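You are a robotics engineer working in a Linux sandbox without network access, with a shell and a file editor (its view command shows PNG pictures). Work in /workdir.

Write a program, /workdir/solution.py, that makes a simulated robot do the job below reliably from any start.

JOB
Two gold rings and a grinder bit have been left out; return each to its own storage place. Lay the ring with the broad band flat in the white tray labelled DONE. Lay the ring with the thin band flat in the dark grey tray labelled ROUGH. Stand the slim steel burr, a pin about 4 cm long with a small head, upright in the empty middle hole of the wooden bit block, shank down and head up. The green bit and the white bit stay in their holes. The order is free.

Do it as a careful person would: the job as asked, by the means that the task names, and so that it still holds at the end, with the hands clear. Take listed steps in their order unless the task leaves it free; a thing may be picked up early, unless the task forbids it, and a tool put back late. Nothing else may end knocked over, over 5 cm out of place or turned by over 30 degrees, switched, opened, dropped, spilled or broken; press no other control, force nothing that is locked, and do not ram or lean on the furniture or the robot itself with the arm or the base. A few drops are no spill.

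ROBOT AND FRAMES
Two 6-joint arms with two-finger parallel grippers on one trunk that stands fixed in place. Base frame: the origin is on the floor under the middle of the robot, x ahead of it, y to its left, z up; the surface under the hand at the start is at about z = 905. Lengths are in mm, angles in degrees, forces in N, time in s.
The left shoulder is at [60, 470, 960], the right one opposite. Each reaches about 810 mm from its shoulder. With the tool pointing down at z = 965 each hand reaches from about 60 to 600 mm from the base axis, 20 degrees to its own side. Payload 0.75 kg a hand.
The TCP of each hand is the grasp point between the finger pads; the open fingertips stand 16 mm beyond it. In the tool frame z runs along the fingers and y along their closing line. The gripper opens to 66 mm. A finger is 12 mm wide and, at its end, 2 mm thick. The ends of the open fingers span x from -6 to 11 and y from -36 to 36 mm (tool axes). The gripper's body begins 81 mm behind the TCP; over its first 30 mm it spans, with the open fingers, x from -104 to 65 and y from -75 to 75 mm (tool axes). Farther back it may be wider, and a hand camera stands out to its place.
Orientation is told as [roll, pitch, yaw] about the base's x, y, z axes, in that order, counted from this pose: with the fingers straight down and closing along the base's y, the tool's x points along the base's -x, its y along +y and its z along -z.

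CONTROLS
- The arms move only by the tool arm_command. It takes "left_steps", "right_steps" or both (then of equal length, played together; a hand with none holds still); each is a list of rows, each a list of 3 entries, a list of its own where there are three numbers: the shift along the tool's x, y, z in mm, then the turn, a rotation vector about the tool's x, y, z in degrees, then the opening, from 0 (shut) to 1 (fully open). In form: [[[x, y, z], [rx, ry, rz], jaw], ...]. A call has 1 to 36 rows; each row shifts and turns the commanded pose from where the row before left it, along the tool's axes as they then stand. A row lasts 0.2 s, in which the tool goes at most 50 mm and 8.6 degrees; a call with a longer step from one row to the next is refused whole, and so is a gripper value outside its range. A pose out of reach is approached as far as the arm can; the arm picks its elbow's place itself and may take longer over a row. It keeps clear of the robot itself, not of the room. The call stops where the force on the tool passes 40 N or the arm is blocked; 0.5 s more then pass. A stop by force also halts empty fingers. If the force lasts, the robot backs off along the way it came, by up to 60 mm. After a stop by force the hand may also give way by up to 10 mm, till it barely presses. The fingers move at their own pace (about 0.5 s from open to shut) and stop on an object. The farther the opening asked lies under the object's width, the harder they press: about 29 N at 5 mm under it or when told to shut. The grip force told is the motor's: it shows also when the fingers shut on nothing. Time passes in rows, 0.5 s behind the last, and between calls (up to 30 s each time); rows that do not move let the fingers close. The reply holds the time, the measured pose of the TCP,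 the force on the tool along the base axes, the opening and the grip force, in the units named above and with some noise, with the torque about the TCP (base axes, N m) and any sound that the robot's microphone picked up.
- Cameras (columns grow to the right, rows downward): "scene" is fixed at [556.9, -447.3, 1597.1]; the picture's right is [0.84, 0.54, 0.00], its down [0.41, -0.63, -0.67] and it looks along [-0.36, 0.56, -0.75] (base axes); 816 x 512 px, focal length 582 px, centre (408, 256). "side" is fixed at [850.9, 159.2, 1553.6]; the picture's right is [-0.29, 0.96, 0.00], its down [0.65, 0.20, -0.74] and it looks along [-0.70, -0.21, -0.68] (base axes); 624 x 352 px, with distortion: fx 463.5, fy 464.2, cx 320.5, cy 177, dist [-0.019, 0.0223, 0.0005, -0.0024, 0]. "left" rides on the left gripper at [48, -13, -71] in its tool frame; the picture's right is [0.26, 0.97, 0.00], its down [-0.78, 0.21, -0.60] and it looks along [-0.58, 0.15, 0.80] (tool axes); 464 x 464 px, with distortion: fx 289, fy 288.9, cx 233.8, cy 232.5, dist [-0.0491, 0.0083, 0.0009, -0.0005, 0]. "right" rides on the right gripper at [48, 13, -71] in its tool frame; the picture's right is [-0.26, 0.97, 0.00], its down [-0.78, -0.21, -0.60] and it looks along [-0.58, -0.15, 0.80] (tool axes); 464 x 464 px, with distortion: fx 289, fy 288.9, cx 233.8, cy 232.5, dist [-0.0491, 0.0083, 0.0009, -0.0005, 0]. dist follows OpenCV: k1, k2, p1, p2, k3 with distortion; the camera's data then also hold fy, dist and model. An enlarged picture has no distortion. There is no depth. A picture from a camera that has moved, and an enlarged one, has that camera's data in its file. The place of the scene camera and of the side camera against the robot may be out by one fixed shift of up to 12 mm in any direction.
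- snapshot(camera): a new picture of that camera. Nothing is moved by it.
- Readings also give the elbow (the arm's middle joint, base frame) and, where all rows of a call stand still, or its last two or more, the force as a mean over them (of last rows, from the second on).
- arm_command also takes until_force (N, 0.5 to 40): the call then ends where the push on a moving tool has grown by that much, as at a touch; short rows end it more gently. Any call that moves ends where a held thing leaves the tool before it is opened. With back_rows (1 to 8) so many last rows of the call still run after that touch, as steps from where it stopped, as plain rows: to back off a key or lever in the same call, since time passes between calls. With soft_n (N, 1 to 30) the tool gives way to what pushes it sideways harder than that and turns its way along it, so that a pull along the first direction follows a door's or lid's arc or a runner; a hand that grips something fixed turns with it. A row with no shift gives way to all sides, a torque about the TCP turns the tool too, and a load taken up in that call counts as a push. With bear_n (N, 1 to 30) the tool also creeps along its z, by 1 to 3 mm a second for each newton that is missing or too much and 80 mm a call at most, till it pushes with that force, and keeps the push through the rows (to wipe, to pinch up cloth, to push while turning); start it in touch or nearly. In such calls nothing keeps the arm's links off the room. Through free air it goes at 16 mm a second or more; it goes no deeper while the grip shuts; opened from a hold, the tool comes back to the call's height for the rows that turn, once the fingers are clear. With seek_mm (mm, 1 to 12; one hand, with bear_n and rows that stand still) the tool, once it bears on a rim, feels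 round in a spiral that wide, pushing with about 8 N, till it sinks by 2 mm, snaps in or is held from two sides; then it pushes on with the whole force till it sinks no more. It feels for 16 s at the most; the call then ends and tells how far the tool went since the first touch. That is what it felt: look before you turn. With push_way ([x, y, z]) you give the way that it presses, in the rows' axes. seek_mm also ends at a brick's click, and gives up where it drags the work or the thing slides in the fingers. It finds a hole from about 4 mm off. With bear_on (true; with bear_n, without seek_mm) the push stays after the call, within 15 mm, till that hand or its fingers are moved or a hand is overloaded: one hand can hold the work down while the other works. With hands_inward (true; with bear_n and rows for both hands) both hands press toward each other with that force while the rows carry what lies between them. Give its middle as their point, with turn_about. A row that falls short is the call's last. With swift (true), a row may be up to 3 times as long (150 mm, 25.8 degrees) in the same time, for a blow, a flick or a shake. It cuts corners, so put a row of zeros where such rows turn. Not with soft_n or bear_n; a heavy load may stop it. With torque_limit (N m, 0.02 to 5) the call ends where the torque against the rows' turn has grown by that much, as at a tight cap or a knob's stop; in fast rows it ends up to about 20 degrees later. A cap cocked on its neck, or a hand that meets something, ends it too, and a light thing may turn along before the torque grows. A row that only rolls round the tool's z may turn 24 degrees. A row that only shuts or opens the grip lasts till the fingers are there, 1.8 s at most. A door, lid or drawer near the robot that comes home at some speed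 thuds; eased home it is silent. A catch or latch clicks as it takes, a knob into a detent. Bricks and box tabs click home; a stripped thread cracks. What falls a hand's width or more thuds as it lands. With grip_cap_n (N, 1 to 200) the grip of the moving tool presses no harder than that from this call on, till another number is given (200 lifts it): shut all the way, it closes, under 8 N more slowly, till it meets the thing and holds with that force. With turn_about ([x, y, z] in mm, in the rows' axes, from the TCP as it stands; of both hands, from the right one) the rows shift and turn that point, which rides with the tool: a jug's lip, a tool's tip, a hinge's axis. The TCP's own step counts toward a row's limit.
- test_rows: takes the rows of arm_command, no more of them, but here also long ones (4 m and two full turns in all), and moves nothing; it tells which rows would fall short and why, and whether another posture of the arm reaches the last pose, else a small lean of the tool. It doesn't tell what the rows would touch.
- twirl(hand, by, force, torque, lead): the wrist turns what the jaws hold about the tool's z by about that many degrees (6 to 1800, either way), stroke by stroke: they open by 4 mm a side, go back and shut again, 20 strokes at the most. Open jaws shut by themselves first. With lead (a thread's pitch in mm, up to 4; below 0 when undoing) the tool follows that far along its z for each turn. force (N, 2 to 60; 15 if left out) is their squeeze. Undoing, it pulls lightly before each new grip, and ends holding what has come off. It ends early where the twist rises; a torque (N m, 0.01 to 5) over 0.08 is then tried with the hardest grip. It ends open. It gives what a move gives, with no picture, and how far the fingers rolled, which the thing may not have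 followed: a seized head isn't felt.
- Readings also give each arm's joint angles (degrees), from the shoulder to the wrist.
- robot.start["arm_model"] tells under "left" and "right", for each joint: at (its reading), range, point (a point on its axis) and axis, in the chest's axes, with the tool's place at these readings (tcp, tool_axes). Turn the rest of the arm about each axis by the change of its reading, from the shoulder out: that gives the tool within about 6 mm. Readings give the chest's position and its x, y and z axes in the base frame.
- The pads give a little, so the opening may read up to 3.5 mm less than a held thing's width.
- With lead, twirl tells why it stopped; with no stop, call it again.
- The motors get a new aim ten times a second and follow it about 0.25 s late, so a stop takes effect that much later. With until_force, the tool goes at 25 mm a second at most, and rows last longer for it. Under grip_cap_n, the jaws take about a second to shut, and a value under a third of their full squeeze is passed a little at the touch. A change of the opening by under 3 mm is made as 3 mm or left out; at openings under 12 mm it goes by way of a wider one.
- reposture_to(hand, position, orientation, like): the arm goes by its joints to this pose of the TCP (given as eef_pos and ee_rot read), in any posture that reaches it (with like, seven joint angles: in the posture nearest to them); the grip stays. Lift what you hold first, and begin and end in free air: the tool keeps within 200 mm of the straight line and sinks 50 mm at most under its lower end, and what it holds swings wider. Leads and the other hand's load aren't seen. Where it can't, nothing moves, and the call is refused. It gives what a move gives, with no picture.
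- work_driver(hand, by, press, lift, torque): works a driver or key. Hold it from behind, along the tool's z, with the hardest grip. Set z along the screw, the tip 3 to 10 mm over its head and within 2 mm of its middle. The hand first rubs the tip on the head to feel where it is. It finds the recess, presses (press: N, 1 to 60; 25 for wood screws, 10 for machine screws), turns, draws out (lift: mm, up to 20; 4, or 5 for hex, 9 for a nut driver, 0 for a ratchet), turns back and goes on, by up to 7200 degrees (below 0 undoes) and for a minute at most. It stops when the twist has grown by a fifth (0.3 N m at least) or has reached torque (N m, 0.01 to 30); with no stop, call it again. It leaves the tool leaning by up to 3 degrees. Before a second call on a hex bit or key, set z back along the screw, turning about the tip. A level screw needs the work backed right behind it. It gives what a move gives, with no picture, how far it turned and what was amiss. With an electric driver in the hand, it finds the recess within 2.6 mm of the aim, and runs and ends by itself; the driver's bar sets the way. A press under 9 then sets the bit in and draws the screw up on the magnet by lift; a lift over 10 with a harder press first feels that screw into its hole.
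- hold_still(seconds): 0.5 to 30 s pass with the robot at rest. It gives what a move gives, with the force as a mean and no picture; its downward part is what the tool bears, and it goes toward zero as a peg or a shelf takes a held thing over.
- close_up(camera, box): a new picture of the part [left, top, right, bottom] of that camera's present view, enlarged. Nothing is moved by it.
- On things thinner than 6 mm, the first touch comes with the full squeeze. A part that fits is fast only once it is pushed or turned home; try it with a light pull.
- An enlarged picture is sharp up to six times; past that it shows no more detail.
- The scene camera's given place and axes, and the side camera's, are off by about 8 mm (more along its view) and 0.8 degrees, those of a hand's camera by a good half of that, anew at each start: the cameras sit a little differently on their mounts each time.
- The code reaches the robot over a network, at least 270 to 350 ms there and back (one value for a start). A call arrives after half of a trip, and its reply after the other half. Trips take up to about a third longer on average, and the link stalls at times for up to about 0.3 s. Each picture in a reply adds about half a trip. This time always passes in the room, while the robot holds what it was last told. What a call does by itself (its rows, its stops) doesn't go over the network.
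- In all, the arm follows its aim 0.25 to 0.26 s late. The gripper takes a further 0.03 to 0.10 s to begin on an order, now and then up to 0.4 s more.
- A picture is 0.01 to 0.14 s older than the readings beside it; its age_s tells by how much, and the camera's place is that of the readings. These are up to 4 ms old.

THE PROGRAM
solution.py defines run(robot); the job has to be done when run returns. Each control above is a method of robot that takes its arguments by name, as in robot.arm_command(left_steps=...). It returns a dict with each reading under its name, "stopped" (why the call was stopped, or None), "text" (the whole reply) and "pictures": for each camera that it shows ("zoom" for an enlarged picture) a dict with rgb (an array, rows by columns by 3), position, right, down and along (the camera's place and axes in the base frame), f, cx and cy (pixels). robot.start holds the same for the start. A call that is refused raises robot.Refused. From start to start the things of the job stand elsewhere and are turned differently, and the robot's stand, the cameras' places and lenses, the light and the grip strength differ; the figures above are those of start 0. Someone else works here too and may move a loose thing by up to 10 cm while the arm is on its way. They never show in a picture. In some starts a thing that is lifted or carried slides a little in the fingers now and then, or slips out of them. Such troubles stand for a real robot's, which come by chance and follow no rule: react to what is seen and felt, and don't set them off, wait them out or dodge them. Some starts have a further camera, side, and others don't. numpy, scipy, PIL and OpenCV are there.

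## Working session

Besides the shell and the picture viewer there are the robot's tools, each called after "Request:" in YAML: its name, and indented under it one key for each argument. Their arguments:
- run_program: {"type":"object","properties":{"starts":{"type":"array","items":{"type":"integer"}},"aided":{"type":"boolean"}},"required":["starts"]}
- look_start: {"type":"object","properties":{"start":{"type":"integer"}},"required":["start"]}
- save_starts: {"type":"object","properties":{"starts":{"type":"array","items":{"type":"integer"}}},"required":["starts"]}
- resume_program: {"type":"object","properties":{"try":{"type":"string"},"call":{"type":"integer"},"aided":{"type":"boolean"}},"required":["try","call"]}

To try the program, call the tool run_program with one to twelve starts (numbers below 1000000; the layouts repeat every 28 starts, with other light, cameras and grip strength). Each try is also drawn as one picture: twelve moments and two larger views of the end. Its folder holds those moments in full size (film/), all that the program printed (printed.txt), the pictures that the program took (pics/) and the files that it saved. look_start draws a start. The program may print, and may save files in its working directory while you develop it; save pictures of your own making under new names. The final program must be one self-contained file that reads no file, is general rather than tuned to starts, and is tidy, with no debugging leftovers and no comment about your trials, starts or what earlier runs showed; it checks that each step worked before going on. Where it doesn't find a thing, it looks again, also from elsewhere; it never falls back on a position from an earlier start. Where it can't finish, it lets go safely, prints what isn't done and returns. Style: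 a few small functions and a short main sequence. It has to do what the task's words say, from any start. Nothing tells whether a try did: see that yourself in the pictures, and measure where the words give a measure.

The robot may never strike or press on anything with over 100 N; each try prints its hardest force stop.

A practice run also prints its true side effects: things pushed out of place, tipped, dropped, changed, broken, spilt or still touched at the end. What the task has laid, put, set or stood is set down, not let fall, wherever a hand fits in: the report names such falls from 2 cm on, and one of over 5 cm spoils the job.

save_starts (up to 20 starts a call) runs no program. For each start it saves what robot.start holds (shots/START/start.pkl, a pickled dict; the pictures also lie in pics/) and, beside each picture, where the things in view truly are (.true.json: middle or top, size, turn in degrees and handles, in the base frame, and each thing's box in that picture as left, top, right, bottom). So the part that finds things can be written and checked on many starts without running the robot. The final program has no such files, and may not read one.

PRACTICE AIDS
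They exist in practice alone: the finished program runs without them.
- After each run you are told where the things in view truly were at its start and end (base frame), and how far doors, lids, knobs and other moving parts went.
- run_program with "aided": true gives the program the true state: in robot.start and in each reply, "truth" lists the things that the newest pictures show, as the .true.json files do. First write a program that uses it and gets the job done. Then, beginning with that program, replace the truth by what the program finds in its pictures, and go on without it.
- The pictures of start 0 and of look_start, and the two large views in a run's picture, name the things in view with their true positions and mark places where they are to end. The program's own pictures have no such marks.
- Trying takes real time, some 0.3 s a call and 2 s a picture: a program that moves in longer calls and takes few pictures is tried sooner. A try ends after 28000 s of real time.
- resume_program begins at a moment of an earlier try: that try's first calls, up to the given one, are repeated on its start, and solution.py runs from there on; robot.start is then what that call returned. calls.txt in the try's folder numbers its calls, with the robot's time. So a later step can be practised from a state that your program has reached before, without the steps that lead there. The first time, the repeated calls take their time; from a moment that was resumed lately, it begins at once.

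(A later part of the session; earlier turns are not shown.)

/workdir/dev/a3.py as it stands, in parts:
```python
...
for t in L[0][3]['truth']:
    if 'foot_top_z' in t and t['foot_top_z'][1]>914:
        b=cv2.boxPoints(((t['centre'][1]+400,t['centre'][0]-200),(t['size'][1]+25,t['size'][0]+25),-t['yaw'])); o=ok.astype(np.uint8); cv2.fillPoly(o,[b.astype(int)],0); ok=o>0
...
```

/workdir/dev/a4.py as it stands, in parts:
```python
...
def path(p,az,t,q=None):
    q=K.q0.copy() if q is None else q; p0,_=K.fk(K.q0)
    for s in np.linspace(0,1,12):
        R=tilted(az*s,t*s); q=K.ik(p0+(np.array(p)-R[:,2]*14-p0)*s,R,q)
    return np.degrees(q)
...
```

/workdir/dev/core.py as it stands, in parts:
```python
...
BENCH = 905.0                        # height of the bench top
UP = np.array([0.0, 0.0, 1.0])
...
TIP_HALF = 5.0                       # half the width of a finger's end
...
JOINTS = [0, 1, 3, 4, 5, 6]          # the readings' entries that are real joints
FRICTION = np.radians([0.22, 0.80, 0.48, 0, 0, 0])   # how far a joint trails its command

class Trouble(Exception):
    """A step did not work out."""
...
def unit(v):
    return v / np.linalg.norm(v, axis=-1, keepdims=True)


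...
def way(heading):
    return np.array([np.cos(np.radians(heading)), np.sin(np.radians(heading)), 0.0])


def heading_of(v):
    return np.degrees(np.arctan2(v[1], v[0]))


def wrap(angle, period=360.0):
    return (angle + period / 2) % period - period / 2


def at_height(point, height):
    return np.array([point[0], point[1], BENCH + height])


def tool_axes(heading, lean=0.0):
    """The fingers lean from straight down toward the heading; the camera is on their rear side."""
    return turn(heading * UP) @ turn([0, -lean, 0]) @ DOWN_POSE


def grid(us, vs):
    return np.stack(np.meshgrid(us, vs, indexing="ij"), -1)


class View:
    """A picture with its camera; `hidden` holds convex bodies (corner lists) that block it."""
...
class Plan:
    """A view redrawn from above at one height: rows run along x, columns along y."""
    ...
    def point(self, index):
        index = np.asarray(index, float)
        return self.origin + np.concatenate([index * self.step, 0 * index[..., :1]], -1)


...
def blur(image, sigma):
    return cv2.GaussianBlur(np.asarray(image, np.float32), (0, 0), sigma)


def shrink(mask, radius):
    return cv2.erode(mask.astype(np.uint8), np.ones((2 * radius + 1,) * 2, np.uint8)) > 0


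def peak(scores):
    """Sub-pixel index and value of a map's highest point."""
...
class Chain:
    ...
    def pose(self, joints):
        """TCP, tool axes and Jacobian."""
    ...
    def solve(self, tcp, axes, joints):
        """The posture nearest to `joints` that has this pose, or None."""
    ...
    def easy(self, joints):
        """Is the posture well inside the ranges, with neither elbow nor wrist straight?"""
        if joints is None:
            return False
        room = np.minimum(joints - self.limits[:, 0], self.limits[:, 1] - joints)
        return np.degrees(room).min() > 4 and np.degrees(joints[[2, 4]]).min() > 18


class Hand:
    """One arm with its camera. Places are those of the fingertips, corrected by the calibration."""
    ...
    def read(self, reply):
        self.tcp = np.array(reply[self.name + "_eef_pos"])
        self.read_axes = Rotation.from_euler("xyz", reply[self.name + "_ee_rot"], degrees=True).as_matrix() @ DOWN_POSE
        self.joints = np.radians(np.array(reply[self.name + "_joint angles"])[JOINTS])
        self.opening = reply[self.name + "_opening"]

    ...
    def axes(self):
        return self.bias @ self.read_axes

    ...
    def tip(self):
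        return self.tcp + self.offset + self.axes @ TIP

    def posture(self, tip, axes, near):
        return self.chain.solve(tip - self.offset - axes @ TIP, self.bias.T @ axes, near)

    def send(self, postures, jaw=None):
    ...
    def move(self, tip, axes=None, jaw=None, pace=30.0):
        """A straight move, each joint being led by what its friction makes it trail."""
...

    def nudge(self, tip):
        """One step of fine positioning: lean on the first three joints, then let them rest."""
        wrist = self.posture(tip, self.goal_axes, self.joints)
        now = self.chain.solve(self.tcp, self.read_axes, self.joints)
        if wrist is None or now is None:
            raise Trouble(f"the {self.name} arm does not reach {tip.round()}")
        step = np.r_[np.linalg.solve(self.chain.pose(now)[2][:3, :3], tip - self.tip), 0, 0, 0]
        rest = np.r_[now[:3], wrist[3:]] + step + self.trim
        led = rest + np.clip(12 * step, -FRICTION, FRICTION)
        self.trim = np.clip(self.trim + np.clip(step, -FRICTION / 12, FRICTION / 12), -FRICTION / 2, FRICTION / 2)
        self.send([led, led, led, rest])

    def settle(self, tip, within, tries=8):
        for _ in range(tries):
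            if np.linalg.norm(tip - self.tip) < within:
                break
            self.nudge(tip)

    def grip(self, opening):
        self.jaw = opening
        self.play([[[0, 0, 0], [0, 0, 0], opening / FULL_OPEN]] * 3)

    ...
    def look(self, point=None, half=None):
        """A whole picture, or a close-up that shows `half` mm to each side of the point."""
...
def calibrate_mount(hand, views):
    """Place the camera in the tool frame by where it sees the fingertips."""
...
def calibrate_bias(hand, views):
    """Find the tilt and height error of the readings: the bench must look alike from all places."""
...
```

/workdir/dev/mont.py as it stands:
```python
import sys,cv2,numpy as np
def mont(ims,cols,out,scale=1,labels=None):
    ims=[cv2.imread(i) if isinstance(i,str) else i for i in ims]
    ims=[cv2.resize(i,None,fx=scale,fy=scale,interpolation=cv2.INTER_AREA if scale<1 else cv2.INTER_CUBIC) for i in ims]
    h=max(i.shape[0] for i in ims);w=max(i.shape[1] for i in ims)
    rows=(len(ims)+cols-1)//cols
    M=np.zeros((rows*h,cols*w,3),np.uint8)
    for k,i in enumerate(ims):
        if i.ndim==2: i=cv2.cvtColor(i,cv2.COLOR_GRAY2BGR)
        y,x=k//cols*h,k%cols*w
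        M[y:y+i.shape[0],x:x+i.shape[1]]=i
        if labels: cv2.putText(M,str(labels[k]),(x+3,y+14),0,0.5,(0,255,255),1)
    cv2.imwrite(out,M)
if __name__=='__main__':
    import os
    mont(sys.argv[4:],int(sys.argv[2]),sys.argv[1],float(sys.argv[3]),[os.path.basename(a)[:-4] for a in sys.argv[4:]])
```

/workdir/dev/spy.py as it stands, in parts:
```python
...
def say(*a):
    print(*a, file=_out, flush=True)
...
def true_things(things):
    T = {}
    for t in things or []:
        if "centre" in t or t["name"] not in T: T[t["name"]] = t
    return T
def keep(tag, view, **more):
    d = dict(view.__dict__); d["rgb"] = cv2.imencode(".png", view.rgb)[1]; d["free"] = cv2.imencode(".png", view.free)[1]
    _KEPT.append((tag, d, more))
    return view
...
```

View /workdir/start0/pics/000_scene.png

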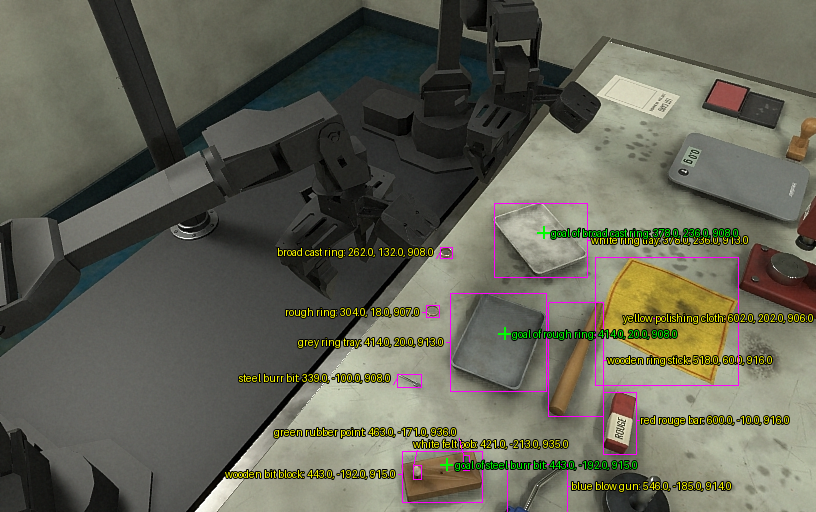

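```bash
cd /workdir && cat runs/007_start0/log.txt | head -120; ls runs/007_start0/pics | head -50; python3 - <<'E'
import json,glob,numpy as np
for s in range(28):
    T={}
    for f in glob.glob(f'shots/{s}/pics/*.true.json'):
        for t in json.load(open(f))['things']:
            if 'centre' in t: T[t['name']]=t
    def g(n): 
        t=T.get(n); 
        return '%4d %4d %4d'%(t['centre'][0],t['centre'][1],t['yaw']) if t else '      ?       '
    print(s,'|'.join(g(n) for n in ['broad cast ring','white ring tray','rough ring','grey ring tray','steel burr bit','wooden bit block']))
E
```

```text
move err [-2.6  -0.03 -2.1 ]
move err [-0.27  0.33  1.2 ]
move err [-0.5   1.49  2.4 ]
move err [-1.25 -0.43 -1.86]
left mounts [[-5.31 -0.91  3.42]
 [-5.22 -1.    3.32]
 [-6.05 -0.9   3.34]
 [-5.21 -1.08  3.31]]
[ 1.54 -0.27  2.49 -1.36] [59, 108, 124, 79, 12, 102] [[ 0.22  0.05 -0.15  0.92 -0.07  0.86]
 [-0.5  -0.33 -0.02  0.32  0.7   0.6 ]
 [ 0.17 -0.01  0.26 -0.25 -1.02 -1.13]
 [ 0.11  0.28 -0.08 -0.99  0.39 -0.35]]
move err [-1.25 -0.5   0.33]
  nudge [ 0.19  0.59 -0.95] [-0.02  0.07 -0.04]
  nudge [-0.39 -0.45 -0.16] [ 0.    0.   -0.08]
  nudge [ 0.4   0.47 -0.75] [-0.02 -0.05 -0.04]
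  nudge [ 0.03 -0.78  0.64] [ 0.   -0.12 -0.08]
  nudge [0.61 0.04 0.54] [-0.02 -0.12 -0.04]
  nudge [-0.81 -0.21 -0.15] [ 0.   -0.08  0.  ]
move err [-0.86 -1.23  0.31]
move err [-0.9   0.19  1.6 ]
move err [ 0.02 -0.5  -0.69]
move err [ 0.98  1.39 -3.16]
right mounts [[1.88 2.28 1.95]
 [1.83 2.3  2.06]
 [1.88 2.2  2.05]
 [2.02 2.21 1.57]]
[ 0.35 -2.28 -0.77 -5.4 ] [70, 79, 105, 83, 9, 97] [[ 0.14 -0.23  0.3   2.58  0.69  0.3 ]
 [ 0.64 -0.29 -0.13 -0.54  0.73  0.18]
 [-0.16  0.22 -0.34 -0.86 -0.26  0.01]
 [-0.62  0.3   0.16 -1.18 -1.15 -0.52]]
move err [-0.71  0.6  -1.29]
  nudge [ 1.08 -0.19 -5.19] [-0.02 -0.07  0.04]
  nudge [-1.72 -2.42 -4.45] [ 0.   -0.13  0.08]
  nudge [1.14 2.8  1.29] [-0.02 -0.09  0.04]
  nudge [ 2.1   1.43 -2.29] [-0.04 -0.16  0.08]
  nudge [ 0.95  0.53 -3.17] [-0.02 -0.23  0.12]
  nudge [ 0.2   2.13 -3.29] [ 0.   -0.29  0.16]
move err [-1.43  1.2  -0.09]
  nudge [ 0.67 -0.4  -0.39] [-0.02 -0.03  0.02]
  nudge [ 0.07 -0.4   0.11] [ 0.   -0.09  0.04]
  nudge [ 0.47 -0.    0.31] [ 0.02 -0.04  0.  ]
  nudge [-0.36 -0.45 -0.78] [ 0.04 -0.04  0.04]
  nudge [0.5  0.18 0.51] [ 0.04 -0.05  0.  ]
  nudge [-0.56 -0.35 -0.58] [ 0.05 -0.05  0.04]
real time 128 cpu 5
000_left.json
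000_left.png
000_right.json
000_right.png
000_scene.json
000_scene.png
000_side.json
000_side.png
005_left.json
005_left.png
008_left.json
008_left.png
010_left.json
010_left.png
013_left.json
013_left.png
015_left.json
015_left.png
018_left.json
018_left.png
020_left.json
020_left.png
021_zoom.json
021_zoom.png
022_zoom.json
022_zoom.png
025_left.json
025_left.png
026_zoom.json
026_zoom.png
028_zoom.json
028_zoom.png
039_zoom.json
039_zoom.png
044_right.json
044_right.png
047_right.json
047_right.png
049_right.json
049_right.png
052_right.json
052_right.png
054_right.json
054_right.png
055_zoom.json
055_zoom.png
058_right.json
058_right.png
059_zoom.json
059_zoom.png
0  262  132   68| 378  236  -33| 304   18  -85| 414   20  -82| 339 -100   90| 443 -192 -136
1  233   83  -42| 419  315  101| 271    9   -3| 440    0   90| 339 -100   90| 343 -234 -113
2  287  134  -30| 487  205  -76| 289   19 -142| 424  -54   31| 389 -150   90| 501 -272 -170
3  277  172  135| 394  268   50| 293   95  -40| 402   56  -70| 339  -50   90| 443 -194  -20
4  348   95 -103| 352  249  132| 336  -53  -91| 432    7    2| 389 -100   90| 366 -191  107
5  271   76   84| 402  178   20| 239  -37 -100| 364  -43  -81| 339 -150   90| 285 -253  123
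6  342   54  -52| 354  338 -147| 320    6  119| 440   50   90| 339  -50   90| 452 -168  142
7  274  124  -82| 403  293  138| 364  -15 -164| 440    0   90| 339 -100   90| 314 -254   33
8  254  128   66| 412  274   86| 299   10   64| 411  -31  -90| 339 -150   90| 435 -250   -5
9  271  143  139| 393  359  -97| 283   11  174| 401  149  148| 339  -50   90| 414 -149  -76
10  292  137    7| 426  277   29| 321   15   98| 402   11   76| 339 -100   90| 308 -213   73
11  435  101  -15| 380  277  -44| 293   84  -54| 398   -4   94| 339 -100   90| 446 -287   91
12  334  140   99| 340  271    2| 336  -18   33| 440    0   90| 339 -100   90| 366 -235  -29
13  323  107   80| 394  267  153| 272  -48  133| 391    2  -85| 339 -100   90| 395 -288  -41
14  304   95  -17| 348  253 -113| 299   51  -94| 440    0   90| 339 -100   90| 362 -241  169
15  245  136   37| 356  177   41| 231   41 -134| 361   -5  -55| 339 -150   90| 396 -266 -177
16  232  188   24| 373  153  -88| 305   71  -60| 400  -12 -178| 339 -100   90| 412 -184 -104
17  303   95 -120| 341  275  176| 247   -1 -111| 418   57  -97| 339 -100   90| 412 -195  149
18  283  177 -172| 379  300    0| 323    0 -171| 440   50   90| 339  -50   90| 412 -240  -59
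19  264   71   50| 415  244  -81| 286  -13  -45| 407  -18 -173| 339 -100   90| 424 -252  -91
20  313  169   75| 425  340  -58| 330   21   22| 461   84    0| 389  -50   90| 408 -138  118
21  357  114   63| 449  196  177| 309  -63 -166| 431  -37  137| 389 -150   90| 513 -332 -129
22  281  279 -155| 401  339    0| 303   71   60| 440   50   90| 339  -50   90| 350 -212  -74
23  316  227  122| 417  336    5| 252   54  -12| 399   75   91| 339  -50   90| 430 -209   87
24  305   89  -13| 418  236 -127| 393   31   79| 462   49  -85| 389  -50   90| 496 -103  -99
25  339   75  -76| 322  284   30| 291  -23  -66| 436  -28   90| 339 -100   90| 355 -279   21
26  319   65  109| 292  224  -29| 232   25  -83| 411    1  -82| 339 -100   90| 310 -219  107
27  297  163 -171| 394  271   40| 386  124   98| 411  -16 -177| 339 -100   90| 376 -265  -28
```

```bash
cd /workdir && cat > dev/ld.py <<'E'
import pickle,cv2,numpy as np,sys,glob
sys.path.insert(0,'/workdir/dev')
from mont import mont
np.set_printoptions(precision=2,suppress=True,linewidth=200)
def load(run,View):
    out=[]
    for tag,d,more in pickle.load(open(f'{run}/views.pkl','rb')):
        v=View.__new__(View); v.__dict__=dict(d); v.rgb=cv2.imdecode(d['rgb'],1); v.free=cv2.imdecode(d['free'],0)
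        out.append((tag,v,more))
    return out
def bgr(a): return np.clip(a,0,255).astype(np.uint8)[...,::-1].copy()
E
cat > /tmp/v1.py <<'E'
import sys; sys.path.insert(0,'/workdir/dev')
from ld import *; from core import *
ims=[];lab=[]
for s in (0,4,6):
    for tag,v,m in load(f'runs/007_start{s}',View):
        if tag.startswith(('hover','near')): ims.append(bgr(v.rgb)); lab.append(f'{s} {tag}')
mont(ims,6,'out/m1.png',0.6,lab)
E
python3 /tmp/v1.py
```

```text
(no output)
```

View /workdir/out/m1.png

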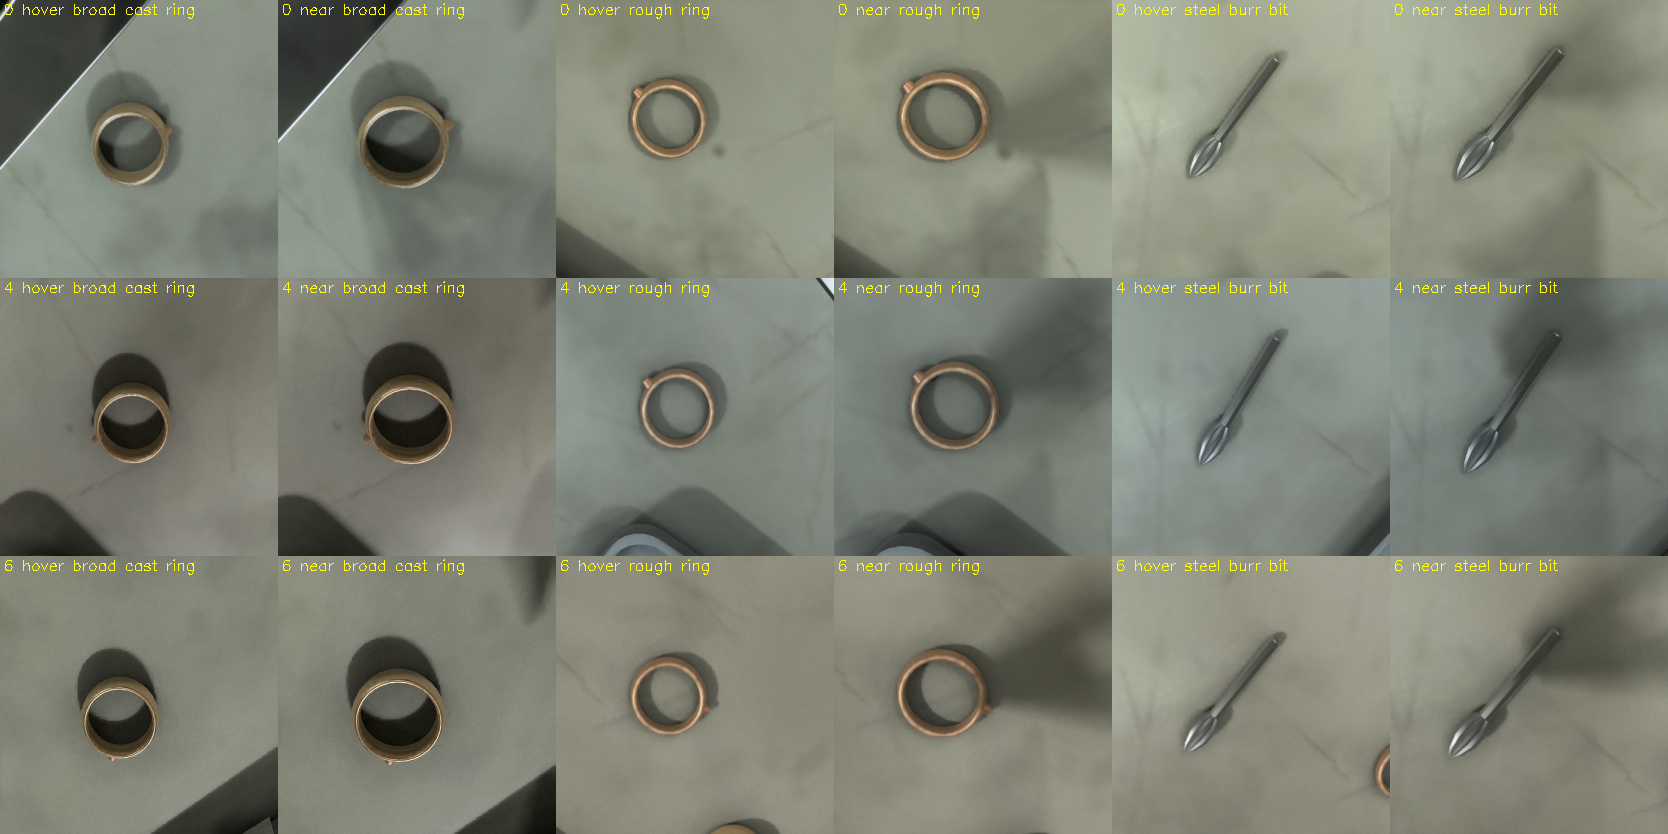

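```bash
cd /workdir && cat > dev/see.py <<'E'


# ---------------------------------------------------------------- seeing

def mirrored(profile):
    """A closed outline from its half widths along the long axis."""
    half = np.array(profile, float)
    return np.vstack([half, half[::-1] * [1, -1]])


def box(length, width, corner):
    a, b = length / 2, width / 2
    return mirrored([(-a, b - corner), (corner - a, b), (a - corner, b), (a, b - corner)])


BURR = mirrored([(-19, 1.5), (8, 1.5), (10, 2.6), (12.5, 3.0), (15.5, 2.2), (19, 0.4)])
TRAY = box(137, 97, 8)
BLOCK = box(90, 40, 1)


def edges(plan, sigma, faint):
    """Edge strength (0 to 1) with the doubled direction as its phase."""
    smooth = blur(plan.log, sigma / plan.step)
    square = ((np.gradient(smooth, axis=0) + 1j * np.gradient(smooth, axis=1)) ** 2).mean(-1) / plan.step ** 2
    return square / (np.abs(square) + faint ** 2) * shrink(plan.seen, int(2 * sigma / plan.step) + 1)


def trace(lines, heading, step):
    """A kernel that averages how well the edges follow some line segments."""
    ends = (lines[..., 0] + 1j * lines[..., 1]) * np.exp(1j * np.radians(heading)) / step
    radius = int(np.abs(ends).max()) + 2
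    kernel = np.zeros((2 * radius + 1,) * 2, complex)
    for a, b in ends:
        points = np.linspace(a, b, int(2 * abs(b - a)) + 2)
        index = (np.round([points.real, points.imag]) + radius).astype(int)
        np.add.at(kernel, tuple(index), -(b - a) ** 2 / abs(b - a) / len(points))
    return kernel / np.abs(ends[:, 1] - ends[:, 0]).sum()


def sides(outline):
    return np.stack([outline, np.roll(outline, 1, 0)], 1)


def correlate(image, kernel):
    return cv2.filter2D(np.float32(image), -1, np.float32(kernel), borderType=cv2.BORDER_CONSTANT)


def follow(field, lines, heading, step):
    kernel = trace(lines, heading, step)
    return correlate(field.real, kernel.real) + correlate(field.imag, kernel.imag)
E
cat > /tmp/v2.py <<'E'
import sys,time; sys.path.insert(0,'/workdir/dev')
from ld import *
exec(open('dev/core.py').read()+open('dev/see.py').read())
ims=[];lab=[]
for s in (0,4,6):
    for tag,v,m in load(f'runs/007_start{s}',View):
        if 'burr' in tag:
            P=np.array(m['truth']['steel burr bit']['centre'])
            t=time.time()
            pl=Plan(v,at_height(P,2.2),36,0.25); f=edges(pl,0.3,0.08)
            hs=np.arange(0,360,4)
            S=np.array([follow(f,sides(BURR),h,pl.step) for h in hs])
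            i,sc=peak(S); h=i[0]*4; p=pl.point(i[1:])
            opp=S[(int(round(i[0]))+45)%90].max()
            print(s,tag,m['hand'],p-P,round(h,1),round(sc,2),round(opp,2),round(time.time()-t,2))
            im=bgr(pl.rgb); o=(BURR[:,0]+1j*BURR[:,1])*np.exp(1j*np.radians(h))/pl.step+i[1]+1j*i[2]
            cv2.polylines(im,[np.int32(np.c_[o.imag,o.real]*8)],True,(0,255,0),1,cv2.LINE_AA,3); ims.append(im); lab.append(f'{s} {tag[:5]}')
mont(ims,6,'out/m1.png',1,lab)
E
python3 /tmp/v2.py
```

```text
0 far steel burr bit right [-4.27 -7.51 -0.8 ] 0.0 0.78 0.72 1.69
0 hover steel burr bit right [-0.74 -8.19 -0.8 ] 0.0 0.74 0.61 1.49
0 near steel burr bit right [-1.2  -7.69 -0.8 ] 0.0 0.71 0.6 1.42
4 far steel burr bit right [ 0.29 -5.21 -0.8 ] 0.0 0.73 0.67 1.43
4 far steel burr bit right [-2.78 -5.79 -0.8 ] 0.0 0.81 0.71 1.38
4 hover steel burr bit right [-1.23 -5.35 -0.8 ] 356.0 0.71 0.63 1.42
4 near steel burr bit right [ 2.3  -5.33 -0.8 ] 0.0 0.65 0.54 1.43
6 far steel burr bit right [ 3.56 -3.02 -0.8 ] 0.0 0.73 0.65 1.11
6 hover steel burr bit right [ 0.75 -4.44 -0.8 ] 0.0 0.67 0.6 1.08
6 near steel burr bit right [ 4.05 -3.65 -0.8 ] 0.0 0.58 0.56 1.15
```

View /workdir/out/m1.png

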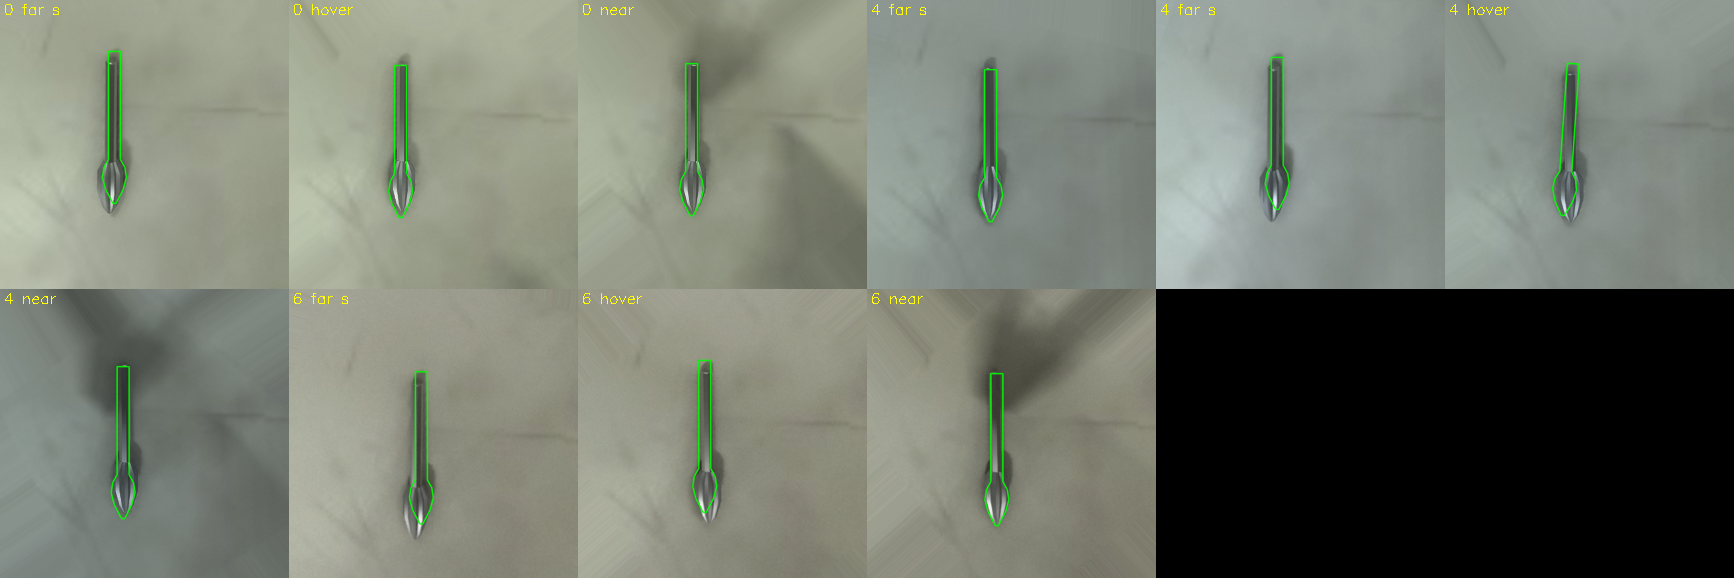

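```bash
cd /workdir && cat > /tmp/v2.py <<'E'
import sys,time; sys.path.insert(0,'/workdir/dev')
from ld import *
exec(open('dev/core.py').read()+open('dev/see.py').read())
ims=[];lab=[]
HEAD=mirrored([(8,1.5),(10,2.6),(12.5,3.0),(15.5,2.2),(19,0.4)])
L=np.vstack([sides(BURR)]+[sides(HEAD*[1,k])[[1,2,3,4,6,7,8,9]] for k in (0.25,0.5,0.75)])
for faint in (0.15,0.3):
  for s in (0,4,6):
    for tag,v,m in load(f'runs/007_start{s}',View):
        if 'burr' in tag:
            P=np.array(m['truth']['steel burr bit']['centre'])
            t=time.time()
            pl=Plan(v,at_height(P,2.2),36,0.25); f=edges(pl,0.22,faint)
            hs=np.arange(-12,13,3)
            S=np.array([follow(f,L,h,pl.step) for h in hs])
            i,sc=peak(S); h=i[0]*3-12; p=pl.point(i[1:])
            opp=max(follow(f,L,h+180,pl.step).max() for h in hs)
            print(s,tag,m['hand'],p-P,round(h,1),round(sc,2),round(opp,2),round(time.time()-t,2))
            im=bgr(pl.rgb); o=(BURR[:,0]+1j*BURR[:,1])*np.exp(1j*np.radians(h))/pl.step+i[1]+1j*i[2]
            cv2.polylines(im,[np.int32(np.c_[o.imag,o.real]*8)],True,(0,255,0),1,cv2.LINE_AA,3); ims.append(im[30:-30,80:-80]); lab.append(f'{s} {tag[:5]}')
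mont(ims,10,'out/m1.png',1.4,lab)
E
python3 /tmp/v2.py
```

```text
0 far steel burr bit right [-3.3  -8.44 -0.8 ] -0.9 0.64 0.58 0.36
0 hover steel burr bit right [-3.07 -7.99 -0.8 ] 0.2 0.61 0.5 0.31
0 near steel burr bit right [-2.93 -7.51 -0.8 ] 0.0 0.6 0.47 0.29
4 far steel burr bit right [-1.48 -5.06 -0.8 ] 0.3 0.6 0.49 0.3
4 far steel burr bit right [-0.99 -6.78 -0.8 ] -0.1 0.66 0.57 0.3
4 hover steel burr bit right [ 0.03 -4.28 -0.8 ] -0.2 0.57 0.46 0.32
4 near steel burr bit right [-0.19 -5.27 -0.8 ] 0.4 0.54 0.41 0.3
6 far steel burr bit right [ 4.07 -3.   -0.8 ] 0.6 0.59 0.5 0.29
6 hover steel burr bit right [ 3.47 -3.7  -0.8 ] 2.3 0.55 0.46 0.29
6 near steel burr bit right [ 2.79 -3.46 -0.8 ] 0.4 0.52 0.41 0.3
0 far steel burr bit right [-3.28 -8.43 -0.8 ] -0.8 0.48 0.39 0.3
0 hover steel burr bit right [-3.09 -7.93 -0.8 ] 0.2 0.44 0.34 0.3
0 near steel burr bit right [-2.95 -7.45 -0.8 ] 0.0 0.43 0.32 0.31
4 far steel burr bit right [-1.46 -5.07 -0.8 ] 0.0 0.42 0.32 0.25
4 far steel burr bit right [-2.46 -5.73 -0.8 ] 0.0 0.48 0.41 0.24
4 hover steel burr bit right [-0.69 -5.   -0.8 ] 0.4 0.41 0.31 0.24
4 near steel burr bit right [-0.24 -5.19 -0.8 ] 0.5 0.38 0.26 0.25
6 far steel burr bit right [ 4.22 -3.   -0.8 ] 0.5 0.41 0.35 0.24
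6 hover steel burr bit right [ 3.53 -3.71 -0.8 ] 2.2 0.39 0.29 0.23
6 near steel burr bit right [ 2.94 -3.44 -0.8 ] 0.1 0.38 0.26 0.24
```

View /workdir/out/m1.png

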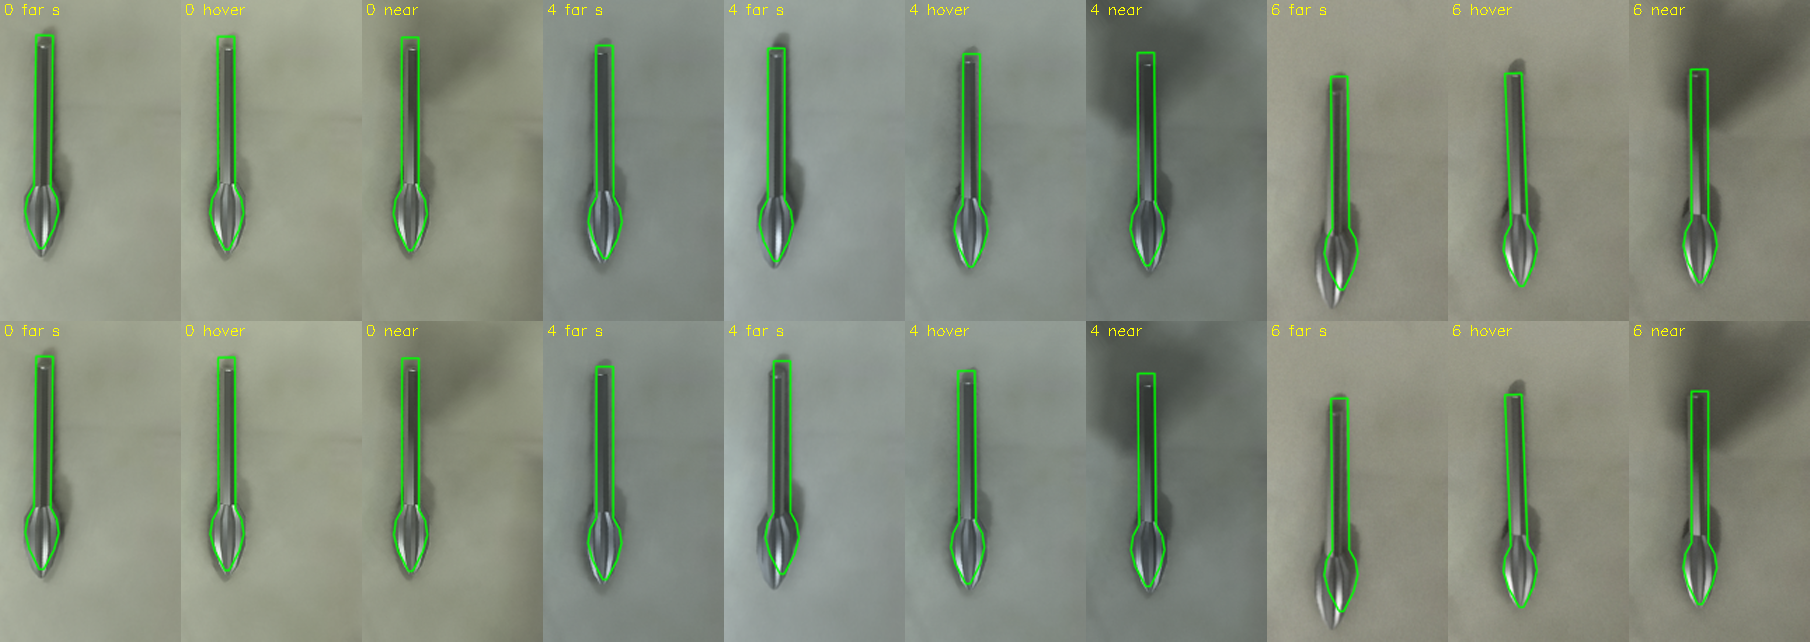

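```bash
cd /workdir && python3 - <<'E'
import re
s=open('dev/core.py').read()
old=s[s.index("    def nudge(self, tip):"):s.index("    def settle(")]
new='''    def nudge(self, tip):
        """One step of fine positioning: lean on the first three joints, then let them rest."""
        wrist = self.posture(tip, self.goal_axes, self.joints)
        now = self.chain.solve(self.tcp, self.read_axes, self.joints)
        if wrist is None or now is None:
            raise Trouble(f"the {self.name} arm does not reach {tip.round()}")
        lever = self.chain.pose(now)[2][:3, :3]
        step = np.r_[np.linalg.solve(lever.T @ lever + 30 ** 2 * np.eye(3), lever.T @ (tip - self.tip)), 0, 0, 0]
        rest = np.r_[now[:3], wrist[3:]] + step + self.trim
        led = rest + np.clip(CREEP * step, -0.75 * FRICTION, 0.75 * FRICTION)
        self.trim = np.clip(self.trim + np.clip(step / 2, -FRICTION / 16, FRICTION / 16), -FRICTION / 2, FRICTION / 2)
        self.send([led] * 7 + [rest])

'''
s=s.replace(old,new).replace("FRICTION = np","CREEP = np.array([1.0, 7.0, 2.0, 0, 0, 0])\nFRICTION = np")
open('dev/core.py','w').write(s)
s=open('dev/see.py').read()
s=s.replace("BURR = mirrored([(-19, 1.5), (8, 1.5), (10, 2.6), (12.5, 3.0), (15.5, 2.2), (19, 0.4)])","BURR = mirrored([(-19, 1.5), (6.8, 1.5), (8.8, 2.6), (11.5, 3.0), (15, 2.3), (19, 0.4)])")
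open('dev/see.py','w').write(s)
E
cat > dev/e6.py <<'E'
HEAD=BURR[1:-1]
LB=np.vstack([sides(BURR)]+[sides(HEAD*[1,k])[[1,2,3,4,6,7,8,9]] for k in (0.25,0.5,0.75)])
def see_burr(h,P,hd=0):
    v=keep('burr',h.look(P,35))
    pl=Plan(v,at_height(P,2.4),32,0.25); f=edges(pl,0.22,0.3)
    hs=np.arange(-12,13,3)+hd
    i,sc=peak(np.array([follow(f,LB,x,pl.step) for x in hs]))
    say('burr',pl.point(i[1:]),hs[0]+3*i[0],sc)
    return pl.point(i[1:]),hs[0]+3*i[0]
def see_hole(h,P,half=14):
    v=keep('hole',h.look(P,half+8),P=P,tip=h.tip)
    pl=Plan(v,P,half,0.2); g=pl.log.mean(-1)
    r=np.linalg.norm(grid(*[np.arange(-20,21)*0.2]*2),axis=-1)
    k=((r>2.3)&(r<3.5))/((r>2.3)&(r<3.5)).sum()-(r<1.9)/(r<1.9).sum()
    i,sc=peak(correlate(g-np.median(g),k)*shrink(pl.seen,15))
    say('hole',pl.point(i),sc)
    return pl.point(i),v
def tr(robot,n):
    t=true_things(robot.truth).get(n); return t and (t['centre'],t['yaw'],t['tilt'],t['foot_top_z'])
def run(robot):
    T=true_things(robot.truth)
    H={n:Hand(robot,n) for n in ('left','right')}
    for h in H.values(): h.move(np.array([260,380*h.side,1075.]),tool_axes(0))
    h=H['right']; views=[]
    for x,y in [(250,280),(380,320),(380,150),(250,70)]:
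        g=np.array([x,y*h.side,1075.]); h.move(g,tool_axes(0)); views.append(h.look())
    m=calibrate_mount(h,views); say(h.name,'mounts',m-h.given_mount)
    h.mount=np.median(m,0)
    for v in views: v.place=v.tcp+v.tool@h.mount
    fit,n=calibrate_bias(h,views); say(fit.x[:4],n)
    B=T['wooden bit block']; hole=at_height(B['centre'],20)
    h.move(at_height(hole,110),tool_axes(heading_of(hole-h.shoulder),15)); hole,_=see_hole(h,hole)
    P=np.array(T['steel burr bit']['centre'])
    h.move(at_height(P,100),tool_axes(0,0)); P,hd=see_burr(h,P)
    L=38
    def grasp_tip(P,hd,up):
        A=tool_axes(hd,-L); return at_height(P,up)-0.5*way(hd)+A[:,0]*TIP_HALF,A
    h.move(*grasp_tip(P,hd,40),jaw=24); P,hd=see_burr(h,P,hd)
    h.move(*grasp_tip(P,hd,10)); P,hd=see_burr(h,P,hd)
    g,A=grasp_tip(P,hd,-3); h.move(g,A,pace=3); say('down',h.tip-g)
    for i in range(3): h.nudge(g); say(' nudge',h.tip-g)
    P2,hd2=see_burr(h,P,hd)
    h.grip(0); say('opening',h.opening, h.tip-g); keep('gripped',h.look(P,25)); say(tr(robot,'steel burr bit'))
    A=h.axes; end=A.T@(at_height(h.tip,0)+(h.tip[2]-BENCH-A[2,0]*TIP_HALF+1.5)*UP+(P2-h.tip)@way(hd2)*way(hd2)-19*way(hd2)-h.tip); end[1]=0
    pin=A.T@-(way(hd2)+0.05*UP); pin[1]=0; pin=unit(pin); say('end',end,'pin',pin)
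    h.move(h.tip+60*UP,pace=10); say('opening',h.opening); keep('lifted',h.look(h.tip+h.axes@end,15)); say(tr(robot,'steel burr bit'))
    lean=np.degrees(np.arctan2(pin[0],pin[2]))
    best=None
    for hd in range(-180,180,5):
        A=tool_axes(hd,lean); q=h.posture(hole+15*UP,A,h.posture(hole+60*UP,tool_axes(hd,20),h.joints) if h.posture(hole+60*UP,tool_axes(hd,20),h.joints) is not None else h.joints)
        if h.chain.easy(q) and abs(hd-30)<110:
            c=abs(wrap(hd-B['yaw']-90,180))+max(0,40-np.degrees(q[4]))
            if best is None or c<best[0]: best=(c,hd,np.degrees(q))
    say(best); hd=best[1]; A=tool_axes(hd,lean)
    h.move(at_height(h.tip,110),tool_axes(0,0))
    h.move(at_height(hole,110),tool_axes(hd,15))
    rays=[]
    for up,back in ((55,0),(25,5),(8,8)):
        h.move(hole+up*UP-A@end-back*way(hd),A,pace=10); say('opening',h.opening)
        p,v=see_hole(h,hole); say(tr(robot,'steel burr bit'))
        rays.append((v.place,unit(p-v.place)))
        if len(rays)>1:
            X=[np.eye(3)-np.outer(d,d) for c,d in rays]; p=np.linalg.solve(sum(X),sum(x@c for x,(c,d) in zip(X,rays))); say('triang',p)
        hole=p
    g=hole+3*UP-A@end; h.move(g,A,pace=3)
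    for i in range(6): h.nudge(g); say(' nudge',h.tip-g)
    keep('above',h.look(hole,15)); say(tr(robot,'steel burr bit'),tr(robot,'wooden bit block'))
    r=robot.arm_command(right_steps=[[[0,0,0],[0,0,0],0]]*5,bear_n=6,seek_mm=4,push_way=(h.axes.T@-UP).tolist()); h.read(r); h.commanded=h.tcp,h.read_axes
    say(r['text']); say('after seek',h.tip-g)
    keep('seek',h.look(hole,22)); say(tr(robot,'steel burr bit'),tr(robot,'wooden bit block'))
    h.grip(14); keep('open',h.look(hole,25)); say(tr(robot,'steel burr bit'))
    h.move(h.tip-30*h.axes[:,2]+10*UP,pace=8); keep('away',h.look(hole+15*UP,45)); say(tr(robot,'steel burr bit'))
E
cat dev/core.py dev/see.py dev/e6.py dev/spy.py > solution.py
```

```text
(no output)
```

Request:
run_program:
  starts: [0,5,8]
  aided: true

```text
start 0: the program ran to its end; ended at 95 s after 49 calls; force stops 0; side effects: none; picture: runs/008_start0/film.png
truly, at the start (base frame, mm): broad cast ring middle [262.0, 132.0, 908.0], turned 68.0 degrees; white ring tray top [378.0, 236.0, 908.0], turned -33.0 degrees; rough ring middle [304.0, 18.0, 907.0], turned -85.0 degrees; grey ring tray top [414.0, 20.0, 908.0], turned -82.0 degrees; steel burr bit middle [339.0, -100.0, 908.0], turned 90.0 degrees; bit block middle hole top [443.0, -192.0, 915.0], turned -136.0 degrees; white ring tray middle [378.0, 236.0, 913.0], turned -33.0 degrees; white felt bob middle [421.0, -213.0, 935.0], turned -137.0 degrees; grey ring tray middle [414.0, 20.0, 913.0], turned -82.0 degrees; green rubber point middle [463.0, -171.0, 936.0], turned -136.0 degrees; wooden bit block middle [443.0, -192.0, 915.0], turned -136.0 degrees; wooden ring stick middle [518.0, 60.0, 916.0], turned 94.0 degrees; blow gun trigger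 middle [522.0, -213.0, 914.0], turned to -0.0 degrees (shut 0.0, open 14.0); yellow polishing cloth middle [602.0, 202.0, 906.0], its own corners [[690.0, 118.0, 906.0], [686.0, 285.0, 907.0], [519.0, 283.0, 908.0], [522.0, 117.0, 906.0]], 100% lying open; blue blow gun middle [546.0, -185.0, 914.0], turned 90.0 degrees; red rouge bar middle [600.0, -10.0, 916.0], turned 100.0 degrees
truly, at the end (base frame, mm): broad cast ring middle [262.0, 132.0, 908.0], turned 68.0 degrees; white ring tray top [378.0, 236.0, 908.0], turned -33.0 degrees; rough ring middle [304.0, 18.0, 907.0], turned -85.0 degrees; grey ring tray top [414.0, 20.0, 908.0], turned -82.0 degrees; steel burr bit middle [440.0, -195.0, 934.0], turned -74.0 degrees; bit block middle hole top [439.0, -194.0, 915.0], turned -137.0 degrees; white felt bob middle [418.0, -213.0, 935.0], turned -137.0 degrees; green rubber point middle [461.0, -174.0, 935.0], turned -137.0 degrees; wooden bit block middle [439.0, -194.0, 915.0], turned -137.0 degrees; blow gun trigger middle [522.0, -213.0, 914.0], turned to -0.0 degrees (shut 0.0, open 14.0); blue blow gun middle [546.0, -185.0, 914.0], turned 90.0 degrees; grey ring tray middle [414.0, 20.0, 913.0], turned -82.0 degrees; wooden ring stick middle [518.0, 60.0, 916.0], turned 94.0 degrees; blue blow gun hose middle [618.0, -298.0, 910.0]; steel ring peg middle [650.0, -100.0, 947.0], turned 90.0 degrees; red rouge bar middle [600.0, -10.0, 916.0], turned 100.0 degrees
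truly, parts that move: blow gun trigger turns from 0 (shut) to 14 (open) degrees: -0 at the start, -0 to -0 on the way, -0 at the end; bench scale tare button slides from 0 (shut) to 2 (open) mm: -0 at the start, -0 to -0 on the way, -0 at the end; red air cock turns from 0 (shut) to 90 (open) degrees: 90 at the start, 90 to 90 on the way, 90 at the end

start 5: the program ran to its end; ended at 103 s after 49 calls; force stops 0; side effects: none; picture: runs/008_start5/film.png
truly, at the start (base frame, mm): broad cast ring middle [271.0, 76.0, 908.0], turned 84.0 degrees; white ring tray top [402.0, 178.0, 908.0], turned 20.0 degrees; rough ring middle [239.0, -37.0, 907.0], turned -100.0 degrees; grey ring tray top [364.0, -43.0, 908.0], turned -81.0 degrees; steel burr bit middle [339.0, -150.0, 908.0], turned 90.0 degrees; bit block middle hole top [285.0, -253.0, 915.0], turned 123.0 degrees; white felt bob middle [269.0, -228.0, 935.0], turned 123.0 degrees; green rubber point middle [302.0, -277.0, 936.0], turned 123.0 degrees; wooden bit block middle [285.0, -253.0, 915.0], turned 123.0 degrees; grey ring tray middle [364.0, -43.0, 913.0], turned -81.0 degrees; white ring tray middle [402.0, 178.0, 913.0], turned 20.0 degrees; wooden ring stick middle [518.0, 10.0, 916.0], turned 94.0 degrees; blow gun trigger middle [522.0, -263.0, 914.0], turned to -0.0 degrees (shut 0.0, open 14.0); blue blow gun middle [546.0, -235.0, 914.0], turned 90.0 degrees; red rouge bar middle [600.0, -60.0, 916.0], turned 100.0 degrees; yellow polishing cloth middle [602.0, 153.0, 906.0], its own corners [[690.0, 68.0, 906.0], [686.0, 236.0, 907.0], [519.0, 234.0, 908.0], [522.0, 67.0, 906.0]], 100% lying open
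truly, at the end (base frame, mm): broad cast ring middle [271.0, 76.0, 908.0], turned 84.0 degrees; white ring tray top [402.0, 178.0, 908.0], turned 20.0 degrees; rough ring middle [239.0, -37.0, 907.0], turned -100.0 degrees; grey ring tray top [364.0, -43.0, 908.0], turned -81.0 degrees; steel burr bit middle [230.0, -280.0, 907.0], turned 116.0 degrees; bit block middle hole top [285.0, -253.0, 915.0], turned 123.0 degrees; white felt bob middle [269.0, -228.0, 935.0], turned 123.0 degrees; wooden bit block middle [285.0, -253.0, 915.0], turned 123.0 degrees; green rubber point middle [302.0, -276.0, 935.0], turned 121.0 degrees; grey ring tray middle [364.0, -43.0, 913.0], turned -81.0 degrees; blow gun trigger middle [522.0, -263.0, 914.0], turned to -0.0 degrees (shut 0.0, open 14.0); white ring tray middle [402.0, 178.0, 913.0], turned 20.0 degrees; blue blow gun middle [546.0, -235.0, 914.0], turned 90.0 degrees; bench scale tare button middle [534.0, 475.0, 924.0], slid to -0.0 (shut 0.0, open 2.0); wooden ring stick middle [518.0, 10.0, 916.0], turned 94.0 degrees; blue blow gun hose middle [618.0, -348.0, 910.0]
truly, parts that move: blow gun trigger turns from 0 (shut) to 14 (open) degrees: -0 at the start, -0 to -0 on the way, -0 at the end; bench scale tare button slides from 0 (shut) to 2 (open) mm: -0 at the start, -0 to -0 on the way, -0 at the end; red air cock turns from 0 (shut) to 90 (open) degrees: 90 at the start, 90 to 90 on the way, 90 at the end

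start 8: the program ran to its end; ended at 108 s after 49 calls; force stops 0; side effects: none; picture: runs/008_start8/film.png
truly, at the start (base frame, mm): broad cast ring middle [254.0, 128.0, 908.0], turned 66.0 degrees; white ring tray top [412.0, 274.0, 908.0], turned 86.0 degrees; rough ring middle [299.0, 10.0, 907.0], turned 64.0 degrees; grey ring tray top [411.0, -31.0, 908.0], turned -90.0 degrees; steel burr bit middle [339.0, -150.0, 908.0], turned 90.0 degrees; bit block middle hole top [435.0, -250.0, 915.0], turned -5.0 degrees; grey ring tray middle [411.0, -31.0, 913.0], turned -90.0 degrees; green rubber point middle [406.0, -249.0, 936.0], turned -5.0 degrees; white ring tray middle [412.0, 274.0, 913.0], turned 86.0 degrees; wooden bit block middle [435.0, -250.0, 915.0], turned -5.0 degrees; white felt bob middle [465.0, -252.0, 935.0], turned -5.0 degrees; wooden ring stick middle [518.0, 10.0, 916.0], turned 94.0 degrees; blow gun trigger middle [522.0, -263.0, 914.0], turned to -0.0 degrees (shut 0.0, open 14.0); blue blow gun middle [546.0, -235.0, 914.0], turned 90.0 degrees; red rouge bar middle [600.0, -60.0, 916.0], turned 100.0 degrees; yellow polishing cloth middle [602.0, 152.0, 906.0], its own corners [[690.0, 68.0, 906.0], [686.0, 235.0, 907.0], [519.0, 233.0, 908.0], [522.0, 67.0, 906.0]], 100% lying open
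truly, at the end (base frame, mm): broad cast ring middle [254.0, 128.0, 908.0], turned 66.0 degrees; white ring tray top [412.0, 274.0, 908.0], turned 86.0 degrees; rough ring middle [299.0, 10.0, 907.0], turned 64.0 degrees; grey ring tray top [411.0, -31.0, 908.0], turned -90.0 degrees; steel burr bit middle [426.0, -289.0, 907.0], turned 69.0 degrees; bit block middle hole top [435.0, -250.0, 915.0], turned -5.0 degrees; wooden bit block middle [435.0, -250.0, 915.0], turned -5.0 degrees; white felt bob middle [465.0, -252.0, 935.0], turned -5.0 degrees; green rubber point middle [406.0, -248.0, 936.0], turned -5.0 degrees; blow gun trigger middle [522.0, -263.0, 914.0], turned to -0.0 degrees (shut 0.0, open 14.0); blue blow gun middle [546.0, -235.0, 914.0], turned 90.0 degrees; blue blow gun hose middle [618.0, -348.0, 910.0]; white ring tray middle [412.0, 274.0, 913.0], turned 86.0 degrees; steel ring peg middle [650.0, -150.0, 947.0], turned 90.0 degrees; grey ring tray middle [411.0, -31.0, 913.0], turned -90.0 degrees; red rouge bar middle [600.0, -60.0, 916.0], turned 100.0 degrees
truly, parts that move: blow gun trigger turns from 0 (shut) to 14 (open) degrees: -0 at the start, -0 to -0 on the way, -0 at the end; bench scale tare button slides from 0 (shut) to 2 (open) mm: -0 at the start, -0 to -0 on the way, -0 at the end; red air cock turns from 0 (shut) to 90 (open) degrees: 90 at the start, 90 to 90 on the way, 90 at the end
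```

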